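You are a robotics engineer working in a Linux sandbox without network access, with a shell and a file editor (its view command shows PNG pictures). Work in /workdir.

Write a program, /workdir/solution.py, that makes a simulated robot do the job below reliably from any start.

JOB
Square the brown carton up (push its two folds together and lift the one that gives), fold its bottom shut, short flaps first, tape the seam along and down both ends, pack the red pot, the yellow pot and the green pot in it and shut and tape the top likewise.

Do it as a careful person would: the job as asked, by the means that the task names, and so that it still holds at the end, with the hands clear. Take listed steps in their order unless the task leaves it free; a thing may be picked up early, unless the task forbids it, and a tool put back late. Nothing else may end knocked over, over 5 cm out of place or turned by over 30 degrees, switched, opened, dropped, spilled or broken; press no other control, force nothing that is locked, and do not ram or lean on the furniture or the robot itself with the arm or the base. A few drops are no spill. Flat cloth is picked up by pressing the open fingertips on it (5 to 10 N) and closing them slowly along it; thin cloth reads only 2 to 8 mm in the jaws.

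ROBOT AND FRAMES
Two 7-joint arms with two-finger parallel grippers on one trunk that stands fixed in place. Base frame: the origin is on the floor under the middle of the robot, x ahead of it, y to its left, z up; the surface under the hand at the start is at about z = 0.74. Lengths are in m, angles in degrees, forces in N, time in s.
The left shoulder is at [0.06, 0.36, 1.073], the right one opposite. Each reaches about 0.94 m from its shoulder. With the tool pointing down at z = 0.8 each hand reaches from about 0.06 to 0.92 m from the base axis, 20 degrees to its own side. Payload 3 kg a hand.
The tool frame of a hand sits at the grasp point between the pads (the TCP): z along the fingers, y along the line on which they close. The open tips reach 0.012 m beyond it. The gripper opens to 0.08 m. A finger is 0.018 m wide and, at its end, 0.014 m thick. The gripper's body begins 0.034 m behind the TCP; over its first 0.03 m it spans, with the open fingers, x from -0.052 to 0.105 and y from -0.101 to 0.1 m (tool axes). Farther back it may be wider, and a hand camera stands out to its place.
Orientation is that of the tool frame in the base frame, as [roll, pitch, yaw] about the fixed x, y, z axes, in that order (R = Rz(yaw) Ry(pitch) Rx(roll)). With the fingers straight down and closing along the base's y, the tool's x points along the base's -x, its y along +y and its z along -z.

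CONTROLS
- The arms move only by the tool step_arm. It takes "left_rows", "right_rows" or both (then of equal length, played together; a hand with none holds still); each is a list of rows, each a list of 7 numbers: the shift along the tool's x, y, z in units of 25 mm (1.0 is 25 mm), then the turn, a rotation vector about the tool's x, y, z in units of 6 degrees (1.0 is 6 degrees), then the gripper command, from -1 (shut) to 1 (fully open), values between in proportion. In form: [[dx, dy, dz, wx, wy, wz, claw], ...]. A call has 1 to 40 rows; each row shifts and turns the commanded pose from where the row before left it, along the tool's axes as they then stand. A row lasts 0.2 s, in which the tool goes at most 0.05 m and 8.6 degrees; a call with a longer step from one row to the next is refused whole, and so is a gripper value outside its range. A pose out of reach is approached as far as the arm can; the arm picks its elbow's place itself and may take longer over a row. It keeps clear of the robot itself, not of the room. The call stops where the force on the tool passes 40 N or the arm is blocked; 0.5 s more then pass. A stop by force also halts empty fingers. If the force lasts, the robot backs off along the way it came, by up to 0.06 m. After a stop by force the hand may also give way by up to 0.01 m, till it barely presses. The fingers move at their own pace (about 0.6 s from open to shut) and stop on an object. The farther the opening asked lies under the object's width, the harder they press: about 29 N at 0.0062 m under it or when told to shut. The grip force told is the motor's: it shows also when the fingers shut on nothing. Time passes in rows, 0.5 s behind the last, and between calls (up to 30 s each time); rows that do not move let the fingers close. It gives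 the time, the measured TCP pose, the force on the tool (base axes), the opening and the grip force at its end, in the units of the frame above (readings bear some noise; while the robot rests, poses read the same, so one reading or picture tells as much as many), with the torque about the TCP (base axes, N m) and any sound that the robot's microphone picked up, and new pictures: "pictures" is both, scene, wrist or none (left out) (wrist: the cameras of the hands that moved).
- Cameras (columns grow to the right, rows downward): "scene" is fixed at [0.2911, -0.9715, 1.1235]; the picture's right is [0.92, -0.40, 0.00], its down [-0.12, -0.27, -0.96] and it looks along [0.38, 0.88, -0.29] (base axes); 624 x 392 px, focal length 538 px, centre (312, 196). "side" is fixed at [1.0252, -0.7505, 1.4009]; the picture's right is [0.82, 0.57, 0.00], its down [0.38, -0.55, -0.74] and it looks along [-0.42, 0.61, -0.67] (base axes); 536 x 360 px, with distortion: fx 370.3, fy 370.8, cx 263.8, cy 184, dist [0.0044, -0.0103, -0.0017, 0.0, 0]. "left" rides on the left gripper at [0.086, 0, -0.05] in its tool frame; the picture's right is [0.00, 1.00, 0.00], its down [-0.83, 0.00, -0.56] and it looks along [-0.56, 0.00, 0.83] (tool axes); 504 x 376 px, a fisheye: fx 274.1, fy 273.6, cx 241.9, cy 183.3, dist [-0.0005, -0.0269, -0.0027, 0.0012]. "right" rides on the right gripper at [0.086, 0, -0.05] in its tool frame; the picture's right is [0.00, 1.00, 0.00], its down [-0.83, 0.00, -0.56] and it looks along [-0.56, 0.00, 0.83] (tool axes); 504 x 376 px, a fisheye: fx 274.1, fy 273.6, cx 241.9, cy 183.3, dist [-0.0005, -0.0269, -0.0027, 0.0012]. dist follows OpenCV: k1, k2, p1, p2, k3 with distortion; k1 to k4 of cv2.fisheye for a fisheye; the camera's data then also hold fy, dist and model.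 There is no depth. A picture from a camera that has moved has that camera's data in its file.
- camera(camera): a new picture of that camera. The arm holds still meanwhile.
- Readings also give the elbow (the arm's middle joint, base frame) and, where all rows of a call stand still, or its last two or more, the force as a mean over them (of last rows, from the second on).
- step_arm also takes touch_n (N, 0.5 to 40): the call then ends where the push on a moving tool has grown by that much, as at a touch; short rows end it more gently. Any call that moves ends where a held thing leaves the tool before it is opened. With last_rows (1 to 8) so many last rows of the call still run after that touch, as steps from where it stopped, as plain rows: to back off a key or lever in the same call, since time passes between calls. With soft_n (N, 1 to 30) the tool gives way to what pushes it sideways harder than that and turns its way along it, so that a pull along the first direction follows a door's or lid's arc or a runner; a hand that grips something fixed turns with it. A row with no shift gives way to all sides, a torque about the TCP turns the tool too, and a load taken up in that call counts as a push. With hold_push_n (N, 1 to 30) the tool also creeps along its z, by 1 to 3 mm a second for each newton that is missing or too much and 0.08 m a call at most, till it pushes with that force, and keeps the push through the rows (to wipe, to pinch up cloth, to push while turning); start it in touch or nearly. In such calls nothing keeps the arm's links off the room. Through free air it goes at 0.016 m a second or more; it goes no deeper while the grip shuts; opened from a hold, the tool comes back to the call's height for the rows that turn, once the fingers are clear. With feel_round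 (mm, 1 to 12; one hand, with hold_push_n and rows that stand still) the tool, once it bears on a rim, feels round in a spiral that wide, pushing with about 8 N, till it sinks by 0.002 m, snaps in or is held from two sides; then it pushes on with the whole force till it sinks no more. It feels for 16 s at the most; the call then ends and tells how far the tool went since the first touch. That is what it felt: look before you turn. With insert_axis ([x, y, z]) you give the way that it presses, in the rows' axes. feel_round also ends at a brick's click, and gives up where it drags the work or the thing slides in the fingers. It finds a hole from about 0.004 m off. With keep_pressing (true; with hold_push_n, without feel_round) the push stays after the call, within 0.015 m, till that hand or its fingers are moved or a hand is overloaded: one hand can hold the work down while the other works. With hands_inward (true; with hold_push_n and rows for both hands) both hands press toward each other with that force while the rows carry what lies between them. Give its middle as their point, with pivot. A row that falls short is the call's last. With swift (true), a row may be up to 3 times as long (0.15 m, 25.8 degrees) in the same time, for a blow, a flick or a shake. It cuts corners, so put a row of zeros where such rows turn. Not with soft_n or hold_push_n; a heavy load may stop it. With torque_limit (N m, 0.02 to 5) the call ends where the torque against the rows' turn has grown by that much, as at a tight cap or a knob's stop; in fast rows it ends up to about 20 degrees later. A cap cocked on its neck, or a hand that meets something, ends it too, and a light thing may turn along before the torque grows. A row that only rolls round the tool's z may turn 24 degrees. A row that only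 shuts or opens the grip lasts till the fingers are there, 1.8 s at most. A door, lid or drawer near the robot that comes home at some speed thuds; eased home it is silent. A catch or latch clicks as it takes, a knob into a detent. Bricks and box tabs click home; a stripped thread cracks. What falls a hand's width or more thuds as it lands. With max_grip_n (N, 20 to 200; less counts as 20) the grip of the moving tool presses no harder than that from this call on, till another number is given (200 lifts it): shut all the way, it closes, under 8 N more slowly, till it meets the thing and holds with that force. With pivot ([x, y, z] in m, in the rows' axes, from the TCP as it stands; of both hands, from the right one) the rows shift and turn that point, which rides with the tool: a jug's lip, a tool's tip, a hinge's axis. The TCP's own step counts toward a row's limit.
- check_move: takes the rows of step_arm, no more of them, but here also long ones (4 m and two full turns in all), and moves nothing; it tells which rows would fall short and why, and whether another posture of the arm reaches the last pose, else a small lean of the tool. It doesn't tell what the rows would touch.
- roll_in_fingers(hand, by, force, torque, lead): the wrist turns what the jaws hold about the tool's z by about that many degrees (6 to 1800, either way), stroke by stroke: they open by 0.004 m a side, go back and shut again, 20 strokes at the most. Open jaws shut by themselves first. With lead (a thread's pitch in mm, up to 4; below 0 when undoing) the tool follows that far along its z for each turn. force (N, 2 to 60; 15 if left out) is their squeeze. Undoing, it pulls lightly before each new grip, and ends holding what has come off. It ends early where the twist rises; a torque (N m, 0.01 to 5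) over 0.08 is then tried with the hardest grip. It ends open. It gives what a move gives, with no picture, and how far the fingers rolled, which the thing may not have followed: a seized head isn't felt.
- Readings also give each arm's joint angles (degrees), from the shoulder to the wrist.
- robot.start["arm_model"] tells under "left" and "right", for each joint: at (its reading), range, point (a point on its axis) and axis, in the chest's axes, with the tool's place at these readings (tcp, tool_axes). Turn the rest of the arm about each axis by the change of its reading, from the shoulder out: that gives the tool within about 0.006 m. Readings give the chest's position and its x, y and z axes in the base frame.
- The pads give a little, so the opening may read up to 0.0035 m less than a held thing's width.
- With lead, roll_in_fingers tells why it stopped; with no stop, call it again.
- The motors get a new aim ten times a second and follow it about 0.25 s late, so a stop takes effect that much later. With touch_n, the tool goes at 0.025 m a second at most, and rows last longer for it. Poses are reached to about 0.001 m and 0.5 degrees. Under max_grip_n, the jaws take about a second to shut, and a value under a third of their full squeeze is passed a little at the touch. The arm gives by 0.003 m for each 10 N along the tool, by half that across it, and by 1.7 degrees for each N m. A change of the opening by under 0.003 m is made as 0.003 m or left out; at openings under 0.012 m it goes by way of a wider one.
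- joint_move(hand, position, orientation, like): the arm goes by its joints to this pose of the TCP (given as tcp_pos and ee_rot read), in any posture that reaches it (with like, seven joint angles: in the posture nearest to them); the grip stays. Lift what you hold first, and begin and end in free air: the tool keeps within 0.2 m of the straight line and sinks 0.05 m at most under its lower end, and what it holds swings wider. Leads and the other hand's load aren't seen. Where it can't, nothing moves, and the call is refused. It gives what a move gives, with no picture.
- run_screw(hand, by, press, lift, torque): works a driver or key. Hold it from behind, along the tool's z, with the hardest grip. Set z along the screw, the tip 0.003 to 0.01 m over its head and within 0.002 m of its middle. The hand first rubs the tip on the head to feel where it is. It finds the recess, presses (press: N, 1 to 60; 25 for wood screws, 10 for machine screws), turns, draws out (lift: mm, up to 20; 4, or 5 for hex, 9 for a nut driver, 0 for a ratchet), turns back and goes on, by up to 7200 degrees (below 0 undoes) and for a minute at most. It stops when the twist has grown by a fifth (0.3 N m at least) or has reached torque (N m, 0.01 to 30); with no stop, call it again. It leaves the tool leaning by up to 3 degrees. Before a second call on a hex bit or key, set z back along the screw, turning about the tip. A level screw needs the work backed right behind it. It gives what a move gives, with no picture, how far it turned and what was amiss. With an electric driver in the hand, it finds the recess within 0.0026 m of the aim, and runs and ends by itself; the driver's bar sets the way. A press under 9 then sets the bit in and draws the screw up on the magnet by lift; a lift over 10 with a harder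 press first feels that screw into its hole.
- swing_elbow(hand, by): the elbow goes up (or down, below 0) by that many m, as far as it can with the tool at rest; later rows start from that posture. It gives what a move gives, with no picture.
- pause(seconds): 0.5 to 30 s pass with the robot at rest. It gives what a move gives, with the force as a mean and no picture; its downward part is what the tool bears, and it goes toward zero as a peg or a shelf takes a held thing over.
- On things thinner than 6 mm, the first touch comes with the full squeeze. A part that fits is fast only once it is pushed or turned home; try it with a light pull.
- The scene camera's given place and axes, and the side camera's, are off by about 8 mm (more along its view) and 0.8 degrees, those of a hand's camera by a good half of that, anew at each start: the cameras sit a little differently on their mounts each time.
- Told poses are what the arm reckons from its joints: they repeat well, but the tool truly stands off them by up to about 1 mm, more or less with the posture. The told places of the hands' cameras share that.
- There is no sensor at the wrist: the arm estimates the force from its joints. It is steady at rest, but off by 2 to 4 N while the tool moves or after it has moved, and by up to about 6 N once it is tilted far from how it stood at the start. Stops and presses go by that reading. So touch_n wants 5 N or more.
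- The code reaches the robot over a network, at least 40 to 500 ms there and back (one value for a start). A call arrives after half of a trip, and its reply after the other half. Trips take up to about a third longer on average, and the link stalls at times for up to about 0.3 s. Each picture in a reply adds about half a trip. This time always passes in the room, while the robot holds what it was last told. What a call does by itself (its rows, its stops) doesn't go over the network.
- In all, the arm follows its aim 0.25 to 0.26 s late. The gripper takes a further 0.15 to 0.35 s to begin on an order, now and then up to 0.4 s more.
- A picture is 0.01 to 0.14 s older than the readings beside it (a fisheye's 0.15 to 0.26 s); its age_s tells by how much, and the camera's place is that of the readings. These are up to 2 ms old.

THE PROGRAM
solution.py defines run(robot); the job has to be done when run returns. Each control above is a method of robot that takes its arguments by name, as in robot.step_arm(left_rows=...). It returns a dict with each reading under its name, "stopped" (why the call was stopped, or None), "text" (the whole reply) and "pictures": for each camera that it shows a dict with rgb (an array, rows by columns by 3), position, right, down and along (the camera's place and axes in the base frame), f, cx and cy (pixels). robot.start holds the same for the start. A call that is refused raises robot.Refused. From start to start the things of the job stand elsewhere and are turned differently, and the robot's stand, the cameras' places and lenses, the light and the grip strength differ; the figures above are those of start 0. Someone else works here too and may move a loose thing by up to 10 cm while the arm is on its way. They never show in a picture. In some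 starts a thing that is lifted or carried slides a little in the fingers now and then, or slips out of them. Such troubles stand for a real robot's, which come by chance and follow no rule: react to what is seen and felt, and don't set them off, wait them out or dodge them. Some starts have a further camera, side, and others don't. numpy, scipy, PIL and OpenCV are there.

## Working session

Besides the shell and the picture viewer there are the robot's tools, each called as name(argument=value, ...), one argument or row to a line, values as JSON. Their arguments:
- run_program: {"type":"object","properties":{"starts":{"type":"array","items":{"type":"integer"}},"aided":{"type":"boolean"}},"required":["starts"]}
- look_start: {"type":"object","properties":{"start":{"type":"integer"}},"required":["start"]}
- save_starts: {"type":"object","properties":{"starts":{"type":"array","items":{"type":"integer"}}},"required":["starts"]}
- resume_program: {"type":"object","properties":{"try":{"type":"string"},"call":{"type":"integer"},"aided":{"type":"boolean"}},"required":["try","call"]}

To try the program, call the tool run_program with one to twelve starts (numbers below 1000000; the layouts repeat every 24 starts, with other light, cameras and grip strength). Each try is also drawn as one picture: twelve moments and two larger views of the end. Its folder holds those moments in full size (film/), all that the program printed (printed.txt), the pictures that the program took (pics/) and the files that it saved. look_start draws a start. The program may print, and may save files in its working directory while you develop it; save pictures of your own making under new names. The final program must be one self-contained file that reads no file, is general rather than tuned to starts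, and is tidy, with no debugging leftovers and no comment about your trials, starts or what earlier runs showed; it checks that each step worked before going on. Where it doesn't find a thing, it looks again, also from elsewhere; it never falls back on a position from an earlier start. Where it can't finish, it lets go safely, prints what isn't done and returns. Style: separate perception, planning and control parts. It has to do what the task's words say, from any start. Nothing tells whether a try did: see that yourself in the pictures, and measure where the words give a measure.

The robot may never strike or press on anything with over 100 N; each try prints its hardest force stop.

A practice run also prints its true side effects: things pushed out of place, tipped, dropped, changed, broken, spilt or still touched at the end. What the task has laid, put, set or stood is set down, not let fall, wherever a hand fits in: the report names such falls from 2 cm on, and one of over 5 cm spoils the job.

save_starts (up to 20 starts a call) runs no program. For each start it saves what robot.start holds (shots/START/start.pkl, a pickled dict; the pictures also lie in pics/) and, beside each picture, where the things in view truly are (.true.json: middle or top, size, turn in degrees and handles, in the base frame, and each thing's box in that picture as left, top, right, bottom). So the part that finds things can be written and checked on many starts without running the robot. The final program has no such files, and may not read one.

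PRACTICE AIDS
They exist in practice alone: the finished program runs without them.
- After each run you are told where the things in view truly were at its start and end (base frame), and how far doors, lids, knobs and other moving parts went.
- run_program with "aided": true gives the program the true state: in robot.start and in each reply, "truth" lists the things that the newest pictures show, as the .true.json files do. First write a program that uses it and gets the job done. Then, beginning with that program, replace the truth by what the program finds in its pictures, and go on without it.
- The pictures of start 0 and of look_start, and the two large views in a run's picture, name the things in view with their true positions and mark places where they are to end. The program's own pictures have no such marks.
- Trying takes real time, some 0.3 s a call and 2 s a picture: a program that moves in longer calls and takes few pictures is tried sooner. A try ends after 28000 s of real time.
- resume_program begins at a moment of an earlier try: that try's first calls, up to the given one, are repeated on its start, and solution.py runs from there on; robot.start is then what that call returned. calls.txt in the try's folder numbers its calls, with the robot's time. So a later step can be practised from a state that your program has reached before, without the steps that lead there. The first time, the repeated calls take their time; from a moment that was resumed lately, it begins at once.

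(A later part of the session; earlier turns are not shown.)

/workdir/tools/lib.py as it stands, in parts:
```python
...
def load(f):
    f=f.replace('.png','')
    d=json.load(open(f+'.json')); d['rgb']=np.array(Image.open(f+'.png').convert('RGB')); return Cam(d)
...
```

```bash
cd /workdir; cat dev/dbg.py dev/e5.py dev/e6.py dev/e7.py; cat dev/kin.py dev/cam.py; cat tools/mont.py tools/lib.py
```

```text
def state(b, tag='', cam='scene'):
    b.truth = {}
    for c in ([cam] if isinstance(cam, str) else cam): b.cam(c)
    T = b.truth; o = []
    for n, t in T.items():
        if 'now' in t: o.append(''.join(w[0] for w in n.split()[2:4]) + '=%.0f' % t['now'])
    c = T.get('brown carton')
    print('  ##', tag, ' '.join(sorted(o)), (c['centre'], c['yaw'], c['tilt']) if c else '', T.get('brown carton inside', {}).get('top'))
def run(robot):
    b = Bot(robot); b.quiet = True
    c = b.truth['brown carton']; C = V(*c['centre']); C[2] = 0.74
    a = rot(Z, c['yaw']) @ X
    LF = C - 0.11*a; RF = C + 0.26*a
    RL = frame(-Z, x=-a); RR = frame(-Z, x=a)
    pl = LF - 0.009*a + 0.0135*Z; pr = RF + 0.009*a + 0.0135*Z
    b.go2([(pl - 0.012*a + 0.05*Z, RL, 0.05), (pl - 0.012*a, RL)], [(pr + 0.012*a + 0.05*Z, RR, 0.05), (pr + 0.012*a, RR)], hold=2, v=0.03)
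    def arc(th):
        t = math.radians(th); return pr + 0.15*(a*(math.cos(t) - 1) + Z*max(0, math.sin(t) - 0.035))
    for th, sq in [(2, 0.005), (2, 0.01), (2, 0.015), (6, 0.015), (12, 0.014), (20, 0.008), (30, 0.005), (45, 0.004), (60, 0.003)]:
        b.go2([(pl + sq*a, RL)], [(arc(th) - sq*a, RR)], v=0.004, hold=2)
        state(b, '%d %.3f F %s %s L %s R %s' % (th, sq, b.force('left'), b.force('right'), (b.pos('left') - b.cp('left'))*1000, (b.pos('right') - b.cp('right'))*1000))
    b.go('right', (b.cp('right') + 0.1*a, RR), v=0.01, hold=3)
    state(b, 'released')
    b.wait(10)
    state(b, 'later', ['scene', 'side'])
def gun_pose(P, pull, up, a):
    """roller centre P; a = lean (negative: handle leans toward pull)"""
    t = math.radians(a); u = -up*math.cos(t) + pull*math.sin(t); n = -pull*math.cos(t) - up*math.sin(t)
    return P - 0.179*u + 0.036*n, frame(-np.cross(u, n), y=n)

def run(robot):
    b = Bot(robot)
    for y, a, dz in [(-0.11, -45, 0.005), (-0.11, 0, 0.005), (-0.11, 30, 0.005)]:
        P = V(0.665, y, 0.7495 + 0.012)
        if a == -45: b.go('left', b.lookat('left', V(0.62,-0.11,0.77), V(0.6, 0.06, 0.87), Z+Y))
        b.go('right', gun_pose(P + 0.03*Z, -X, Z, a), v=0.03, w=6)
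        b.go('right', gun_pose(P - dz*Z, -X, Z, a), v=0.008, hold=5)
        rep = b.go('right', gun_pose(P - dz*Z - 0.08*X, -X, Z, a), v=0.005, hold=2)
        b.cam('left')
        rep = b.go('right', gun_pose(P + 0.03*Z - 0.08*X, -X, Z, a), v=0.008, hold=2)
        b.cam('left')
def run(robot):
    b = Bot(robot); b.quiet = True
    c = b.truth['brown carton']; C = V(*c['centre']); C[2] = 0.74
    a = rot(Z, c['yaw']) @ X
    gp = V(*b.truth['green pot']['centre']); to = V(0.5, 0.3, 0.76)
    b.go('left', (gp + 0.1*Z, DOWN), (gp + 0.005*Z, DOWN), hold=1); b.go('left', (None, None, 0), hold=4)
    b.go('left', (gp + 0.015*Z, DOWN), (to + 0.015*Z, DOWN), (to + 0.005*Z, DOWN), hold=1); b.go('left', (None, None, 0.08), hold=4); b.go('left', (to + 0.15*Z, DOWN))
    LF = C - 0.11*a + 0.003*Z; H = C + 0.11*a + 0.003*Z
    def left(t, sq, up=0):
        R = frame(-Z*cosd(t) + a*sind(t), x=-a)
        return (LF + (sq - 0.002*sind(t)/sind(20))*a - 0.0015*Z + 0.018*sind(t)*Z + 0.009*R[:,0] - 0.012*R[:,2] + up*Z, R, 0.05)
    def right(th, psi, sq, dn=0, up=0):
        R = frame(-Z*cosd(psi) - a*sind(psi), y=-a)
        top = H + 0.15*(a*cosd(th) + Z*sind(th)) + 0.003*Z
        depth = 0.08*sind(psi)
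        if th < 12: depth = 0.0085
        out = 0.003*sind(th) - depth*min(math.tan(math.radians(psi)), math.tan(math.radians(90 - th)))
        tip = top - depth*Z + out*a
        return (tip + 0.04*R[:,1] - 0.012*R[:,2] - sq*a + (up - dn)*Z, R, 0.08)
    b.go2([left(0, -0.012, 0.05), left(0, -0.012)], [right(2, 8, -0.012, up=0.05), right(2, 8, -0.012)], hold=1, v=0.03)
    def rep(tag): state(b, '%s F %s %s' % (tag, b.force('left'), b.force('right')))
    for W in [[(2, 0, 0.0, 8, 0), (2, 0, 0.015, 8, 0), (6, 0, 0.015, 8, 0)], [(11, 0, 0.014, 8, 0), (20, 0, 0.008, 10, -0.003), (30, 0, 0.005, 12, -0.003)]]:
        b.go2([left(t, sq) for th, t, sq, ph, dn in W], [right(th, ph, sq, dn) for th, t, sq, ph, dn in W], v=0.004, hold=1)
        rep(W[-1])
    for W in [[(40, 5, 0.003, 15, 0), (50, 12, 0.003, 15, 0), (60, 20, 0.003, 15, 0.002)], [(70, 20, 0.002, 15, 0.004), (80, 20, 0.002, 15, 0.006)]]:
        b.go2([left(t, sq) for th, t, sq, ph, dn in W], [right(th, ph, sq, dn) for th, t, sq, ph, dn in W], v=0.008, w=3, hold=1)
        rep(W[-1])
    b.go('left', left(20, -0.01, 0.002), left(20, -0.03, 0.02), v=0.005); rep('left off')
    b.go('left', left(10, -0.1, 0.1), left(0, -0.3, 0.2), v=0.04)
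    for W in [[90, 100], [110, 120], [130, 140]]:
        b.go('right', *[right(th, 15, 0.001, 0.005) for th in W], v=0.008, w=3, hold=1); rep(W[-1])
    b.go('right', *[right(th, 15, 0, 0.002) for th in (130, 120, 110, 100, 90, 80, 70)], right(60, 15, -0.02, up=0.04), v=0.008, hold=1); rep('released')
    b.wait(10); rep('later')
class Arm:
    def __init__(s, start, h):
        m = start['arm_model'][h]
        C = np.array(start['chest axes'], float).T; c = V(*start['chest position'])
        s.at = np.array(m['at']); s.lo, s.hi = np.array(m['range'], float).T
        s.pt = np.array(m['point']) @ C.T + c
        s.ax = np.array([unit(a) for a in m['axis']]) @ C.T
        s.tcp = C @ V(*m['tcp']) + c
        s.Rt = Rot.from_matrix(C @ np.array(m['tool_axes']).T).as_matrix()
        s.K = [np.array([[0, -a[2], a[1]], [a[2], 0, -a[0]], [-a[1], a[0], 0]]) for a in s.ax]
        s.K2 = [k @ k for k in s.K]
    def chain(s, q):
        R = np.eye(3); t = np.zeros(3); pts = np.empty((7, 3)); axs = np.empty((7, 3))
        for i, a in enumerate(np.radians(q - s.at)):
            pts[i] = R @ s.pt[i] + t; axs[i] = R @ s.ax[i]
            R = R @ (np.eye(3) + math.sin(a) * s.K[i] + (1 - math.cos(a)) * s.K2[i])
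            t = pts[i] - R @ s.pt[i]
        return R @ s.tcp + t, R @ s.Rt, pts, axs
    def fk(s, q): return s.chain(q)[:2]
    def ik(s, p, R, q0, iters=60, centre=0.0):
        q = np.array(q0, float); mid = (s.lo + s.hi) / 2; half = (s.hi - s.lo) / 2
        for it in range(iters):
            pp, RR, pts, axs = s.chain(q)
            e = np.r_[p - pp, 0.3 * Rot.from_matrix(R @ RR.T).as_rotvec()]
            J = np.vstack([np.cross(axs, pp - pts).T, 0.3 * axs.T])
            Ji = J.T @ np.linalg.inv(J @ J.T + 1e-4 * np.eye(6))
            dq = Ji @ e
            if centre and it < iters - 8:
                dq += (np.eye(7) - Ji @ J) @ (-centre * ((q - mid) / half) ** 5)
            elif np.linalg.norm(e) < 1e-4: break
            q = np.clip(q + np.degrees(dq * min(1, 0.3 / (np.abs(dq).max() + 1e-9))), s.lo, s.hi)
        pp, RR = s.fk(q)
        return q, np.linalg.norm(np.r_[p - pp, 0.3 * Rot.from_matrix(R @ RR.T).as_rotvec()])
    def margin(s, q): return np.minimum(q - s.lo, s.hi - q).min()
class Cam:
    def __init__(s, d):
        s.rgb = d.get('rgb'); s.p = np.array(d['position'], float)
        s.R = np.array([d['right'], d['down'], d['along']], float)
        s.f = V(d['f'], d.get('fy', d['f'])); s.c = V(d['cx'], d['cy'])
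        s.fish = d.get('model') == 'fisheye'
        s.k = np.array(d['dist'], float) if d.get('dist') is not None else np.zeros(5)
    def project(s, P):
        q = (np.asarray(P, float) - s.p) @ s.R.T
        if s.fish:
            r = np.hypot(q[..., 0], q[..., 1]) + 1e-12; t = np.arctan2(r, q[..., 2]); t2 = t * t
            k = s.k; td = t * (1 + t2 * (k[0] + t2 * (k[1] + t2 * (k[2] + t2 * k[3]))))
            xy = q[..., :2] * (td / r)[..., None]
        else:
            xy = q[..., :2] / q[..., 2:]; r2 = (xy ** 2).sum(-1); k = s.k; x, y = xy[..., 0], xy[..., 1]
            rad = 1 + r2 * (k[0] + r2 * (k[1] + r2 * k[4]))
            xy = np.stack([x * rad + 2 * k[2] * x * y + k[3] * (r2 + 2 * x * x), y * rad + k[2] * (r2 + 2 * y * y) + 2 * k[3] * x * y], -1)
        return xy * s.f + s.c
    def ray(s, uv):
        xy = (np.asarray(uv, float) - s.c) / s.f
        if s.fish:
            td = np.hypot(xy[..., 0], xy[..., 1]) + 1e-12; t = td.copy(); k = s.k
            for _ in range(12):
                t2 = t * t; t = td / (1 + t2 * (k[0] + t2 * (k[1] + t2 * (k[2] + t2 * k[3]))))
            d = np.concatenate([xy * (np.sin(t) / td)[..., None], np.cos(t)[..., None]], -1)
        else:
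            d = np.concatenate([xy, np.ones(xy.shape[:-1] + (1,))], -1); d /= np.linalg.norm(d, axis=-1, keepdims=True)
        return d @ s.R
    def on_plane(s, uv, p0, n=Z):
        d = s.ray(uv); return s.p + d * (np.dot(np.asarray(p0) - s.p, n) / (d @ n))[..., None]
    def ortho(s, o, ex, ey, nx, ny, res):
        g = np.asarray(o) + (np.arange(nx)[None, :, None] * np.asarray(ex) + np.arange(ny)[:, None, None] * np.asarray(ey)) * res
        uv = s.project(g).astype(np.float32)
        return cv2.remap(s.rgb, uv[..., 0], uv[..., 1], cv2.INTER_LINEAR)
import sys
from PIL import Image, ImageDraw
out=sys.argv[1]; cols=int(sys.argv[2]); sc=float(sys.argv[3]); fs=sys.argv[4:]
ims=[Image.open(f).convert('RGB') for f in fs]
ims=[im.resize((int(im.width*sc),int(im.height*sc)),Image.LANCZOS) for im in ims]
w=max(i.width for i in ims); h=max(i.height for i in ims)
M=Image.new('RGB',(w*cols,h*((len(ims)+cols-1)//cols)))
for k,(im,f) in enumerate(zip(ims,fs)):
    M.paste(im,((k%cols)*w,(k//cols)*h)); ImageDraw.Draw(M).text(((k%cols)*w+3,(k//cols)*h+3),f.split('/')[-1],fill=(255,255,0))
M.save(out)
import sys
for f in ('base','kin','cam'): exec(open(f'/workdir/dev/{f}.py').read())
from PIL import Image, ImageDraw
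import glob, pickle
def load(f):
    f=f.replace('.png','')
    d=json.load(open(f+'.json')); d['rgb']=np.array(Image.open(f+'.png').convert('RGB')); return Cam(d)
def tri(obs):
    A=np.zeros((3,3)); b=np.zeros(3)
    for c,uv in obs:
        d=c.ray(uv); M=np.eye(3)-np.outer(d,d); A+=M; b+=M@c.p
    P=np.linalg.solve(A,b); return P,[np.linalg.norm(c.project(P)-uv) for c,uv in obs]
```

```bash
cd /workdir; ls runs/015_start6 runs/015_start6/pics runs/015_start6/film; cat runs/015_start6/printed.txt; cat runs/015_start6/calls.txt; python3 -c "
import json
d=json.load(open('shots/6/pics/000_scene.true.json'))
print(json.dumps(d)[:5000])"; ls shots/6/pics
```

```text
runs/015_start6:
calls.txt
cmd.jsonl
film
film.png
pics
printed.txt
solution.py

runs/015_start6/film:
00_0s.png
01_7s.png
02_18s.png
03_22s.png
04_24s.png
05_28s.png
06_34s.png
07_35s.png
08_37s.png
09_39s.png
10_50s.png
11_50s.png

runs/015_start6/pics:
000_left.json
000_left.png
000_right.json
000_right.png
000_scene.json
000_scene.png
000_side.json
000_side.png
010_scene.json
010_scene.png
012_scene.json
012_scene.png
014_scene.json
014_scene.png
016_scene.json
016_scene.png
018_scene.json
018_scene.png
021_scene.json
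021_scene.png
023_scene.json
023_scene.png
025_scene.json
025_scene.png
027_scene.json
027_scene.png
030_scene.json
030_scene.png
  ## (6, 0, 0.015, 8, 0) F [-4.6 33.3  7.8] [  0.1 -31.8   1. ] bb=0 bt=0 bw=178 fb=0 ft=0 lb=0 lt=0 lw=2 rb=-0 rw=2 ([0.623, -0.145, 0.746], -90.0, 2) [0.578, -0.142, 0.823]
  ## (30, 0, 0.005, 12, -0.003) F [-1.2 23.2  4.8] [  0.9 -26.    4.9] bb=0 bt=0 bw=178 fb=0 ft=0 lb=0 lt=0 lw=2 rb=-0 rw=2 ([0.623, -0.138, 0.763], -90.0, 11) [0.578, -0.123, 0.838]
   STOP: stopped in row 6 (right hand): the force on the tool passed its limit at 43 N (the readings are
  ## (60, 20, 0.003, 15, 0.002) F [-1.   2.8  0.7] [ 0.7 -3.   1.8] bb=0 bt=0 bw=178 fb=0 ft=0 lb=0 lt=0 lw=2 rb=-0 rw=2 ([0.624, -0.128, 0.77], -90.0, 15) [0.579, -0.109, 0.844]
   STOP: stopped in row 14 (right hand): the force on the tool passed its limit at 48 N (the readings ar
  ## (80, 20, 0.002, 15, 0.006) F [-1.3  4.9  0.8] [ 0.6 -4.2  2.1] bb=0 bt=0 bw=139 fb=0 ft=0 lb=0 lt=0 lw=41 rb=-0 rt=-0 rw=41 ([0.624, -0.13, 0.769], -89.0, 13) [0.579, -0.114, 0.844]
  ## left off F [ 0.5  1.6 -1.1] [-0.6 -4.4  3.3] bb=0 bt=0 bw=146 fb=0 ft=0 lb=0 lt=0 lw=34 rb=-0 rt=-0 rw=34 ([0.622, -0.115, 0.785], -89.0, 11) [0.577, -0.101, 0.86]
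   STOP: stopped in row 2 (left hand): the arm was blocked (hand on something outside); the commanded po
   STOP: stopped in row 7 (left hand): the arm was blocked (forearm on something outside); the commanded
  ## 100 F [0.1 1.  0.5] [ 1.6 -3.4  0.9] bb=0 bt=0 bw=143 fb=0 ft=0 lb=0 lt=0 lw=37 rb=-0 rt=-0 rw=37 ([0.621, -0.103, 0.779], -89.0, 13) [0.576, -0.088, 0.854]
   STOP: stopped in row 4 (left hand): the arm was blocked (forearm on something outside); the commanded
  ## 120 F [ 0.   2.2 -1.2] [-0.2 -4.1  2.8] bb=0 bt=0 bw=142 fb=0 ft=0 lb=0 lt=0 lw=38 rb=-0 rt=-0 rw=38 ([0.619, -0.099, 0.775], -88.0, 13) [0.574, -0.083, 0.85]
   STOP: stopped in row 3 (left hand): the arm was blocked (forearm on something outside); the commanded
  ## 140 F [ 1.1  1.9 -1.2] [ 0.7 -2.7  2.1] bb=0 bt=0 bw=143 fb=0 ft=0 lb=0 lt=0 lw=37 rb=-0 rt=-0 rw=37 ([0.62, -0.096, 0.774], -88.0, 14) [0.575, -0.079, 0.848]
   STOP: stopped in row 5 (right hand): the force on the tool passed its limit at 46 N (the readings are
  ## released F [1.4 5.5 2.2] [-0.7 -3.3  2.3] bb=0 bt=0 bw=141 fb=0 ft=0 lb=0 lt=0 lw=39 rb=-0 rt=-0 rw=39 ([0.621, -0.09, 0.771], -87.0, 14) [0.575, -0.073, 0.846]
  ## later F [0.2 4.2 0.5] [-1.2 -3.9  1.7] bb=0 bt=0 bw=141 fb=0 ft=0 lb=0 lt=0 lw=39 rb=-0 rt=-0 rw=39 ([0.621, -0.09, 0.771], -87.0, 14) [0.575, -0.074, 0.845]
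1 2.7 s step_arm
2 4.8 s step_arm
3 7.1 s step_arm
4 9.3 s step_arm
5 10.8 s step_arm
6 14.5 s step_arm
7 17.4 s step_arm
8 17.6 s camera
9 21.8 s step_arm
10 22.0 s camera
11 23.9 s step_arm
12 24.1 s camera
13 27.6 s step_arm
14 27.8 s camera
15 30.1 s step_arm
16 30.3 s camera
17 31.4 s step_arm
18 33.3 s step_arm
19 33.5 s camera
20 35.0 s step_arm
21 35.2 s camera
22 36.4 s step_arm
23 36.6 s camera
24 38.4 s step_arm
25 38.6 s camera
26 49.4 s pause
27 49.6 s camera
{"time_s": 0.0, "things": [{"name": "brown carton", "centre": [0.62, -0.145, 0.742], "size": [0.22, 0.101, 0.004], "yaw": -90.0, "tilt": 0, "foot_top_z": [0.74, 0.743]}, {"name": "red pot", "centre": [0.74, 0.18, 0.76], "size": [0.055, 0.055, 0.04], "yaw": 10.0, "tilt": 0, "foot_top_z": [0.74, 0.78], "box": [287, 172, 311, 195]}, {"name": "brown carton inside", "top": [0.575, -0.145, 0.818], "size": [0.208, 0.138], "yaw": -90.0}, {"name": "yellow pot", "centre": [0.798, 0.011, 0.76], "size": [0.055, 0.055, 0.04], "yaw": -132.0, "tilt": 0, "foot_top_z": [0.74, 0.78], "box": [347, 191, 373, 218]}, {"name": "green pot", "centre": [0.5, 0.101, 0.76], "size": [0.055, 0.055, 0.04], "yaw": 128.0, "tilt": 0, "foot_top_z": [0.74, 0.78], "box": [203, 205, 231, 234]}, {"name": "brown carton back wall", "centre": [0.62, -0.295, 0.751], "moves": "turns", "axis": [-1.0, 0.0, 0.0], "pivot": [0.62, -0.405, 0.749], "now": 178.0, "shut_open": [90.0, 0.0], "box": [317, 264, 455, 360]}, {"name": "brown carton back top flap", "centre": [0.709, -0.295, 0.751], "handles": [[0.739, -0.295, 0.751]], "moves": "turns", "axis": [0.0, 1.0, 0.0], "pivot": [0.671, -0.295, 0.751], "now": 0.0, "shut_open": [90.0, 0.0], "box": [367, 254, 489, 334]}, {"name": "brown carton right wall", "centre": [0.62, -0.33, 0.744], "moves": "turns", "axis":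 [-1.0, 0.0, 0.0], "pivot": [0.62, -0.255, 0.743], "now": 2.0, "shut_open": [90.0, 0.0], "box": [401, 337, 453, 361]}, {"name": "brown carton back bottom flap", "centre": [0.531, -0.295, 0.751], "handles": [[0.501, -0.331, 0.751]], "moves": "turns", "axis": [0.0, -1.0, 0.0], "pivot": [0.569, -0.295, 0.751], "now": 0.0, "shut_open": [90.0, 0.0], "box": [279, 282, 399, 380]}, {"name": "brown carton right top flap", "centre": [0.705, -0.33, 0.744], "handles": [[0.735, -0.33, 0.744]], "moves": "turns", "axis": [0.0, -1.0, 0.03], "pivot": [0.667, -0.33, 0.744], "now": -0.0, "shut_open": [90.0, 0.0], "box": [455, 319, 487, 335]}, {"name": "brown carton right bottom flap", "centre": [0.535, -0.33, 0.744], "handles": [[0.505, -0.306, 0.744]], "moves": "turns", "axis": [0.0, 1.0, -0.03], "pivot": [0.573, -0.33, 0.744], "now": -0.0, "shut_open": [90.0, 0.0], "box": [303, 323, 401, 381]}, {"name": "brown carton left wall", "centre": [0.62, -0.11, 0.748], "moves": "turns", "axis": [-1.0, 0.0, 0.0], "pivot": [0.62, -0.185, 0.749], "now": 2.0, "shut_open": [90.0, 0.0], "box": [279, 233, 363, 280]}, {"name": "brown carton front top flap", "centre": [0.709, -0.145, 0.742], "handles": [[0.739, -0.145, 0.742]], "moves": "turns", "axis": [0.0, -1.0, 0.0], "pivot": [0.671, -0.145, 0.742], "now": 0.0, "shut_open": [90.0, 0.0]}, {"name": "brown carton front bottom flap", "centre": [0.531, -0.145, 0.742], "handles": [[0.501, -0.109, 0.742]], "moves": "turns", "axis": [0.0, 1.0, 0.0], "pivot": [0.569, -0.145, 0.742], "now": 0.0, "shut_open": [90.0, 0.0], "box": [242, 257, 315, 322]}, {"name": "brown carton left top flap", "centre": [0.705, -0.11, 0.748], "handles": [[0.735, -0.11, 0.748]], "moves": "turns", "axis": [0.0, 1.0, -0.03], "pivot": [0.667, -0.11, 0.748], "now": 0.0, "shut_open": [90.0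, 0.0], "box": [321, 225, 396, 265]}, {"name": "brown carton left bottom flap", "centre": [0.535, -0.11, 0.748], "handles": [[0.505, -0.134, 0.749]], "moves": "turns", "axis": [0.0, -1.0, 0.03], "pivot": [0.573, -0.11, 0.748], "now": 0.0, "shut_open": [90.0, 0.0], "box": [244, 245, 318, 294]}]}
000_left.json
000_left.png
000_left.true.json
000_right.json
000_right.png
000_right.true.json
000_scene.json
000_scene.png
000_scene.true.json
000_side.json
000_side.png
000_side.true.json
```

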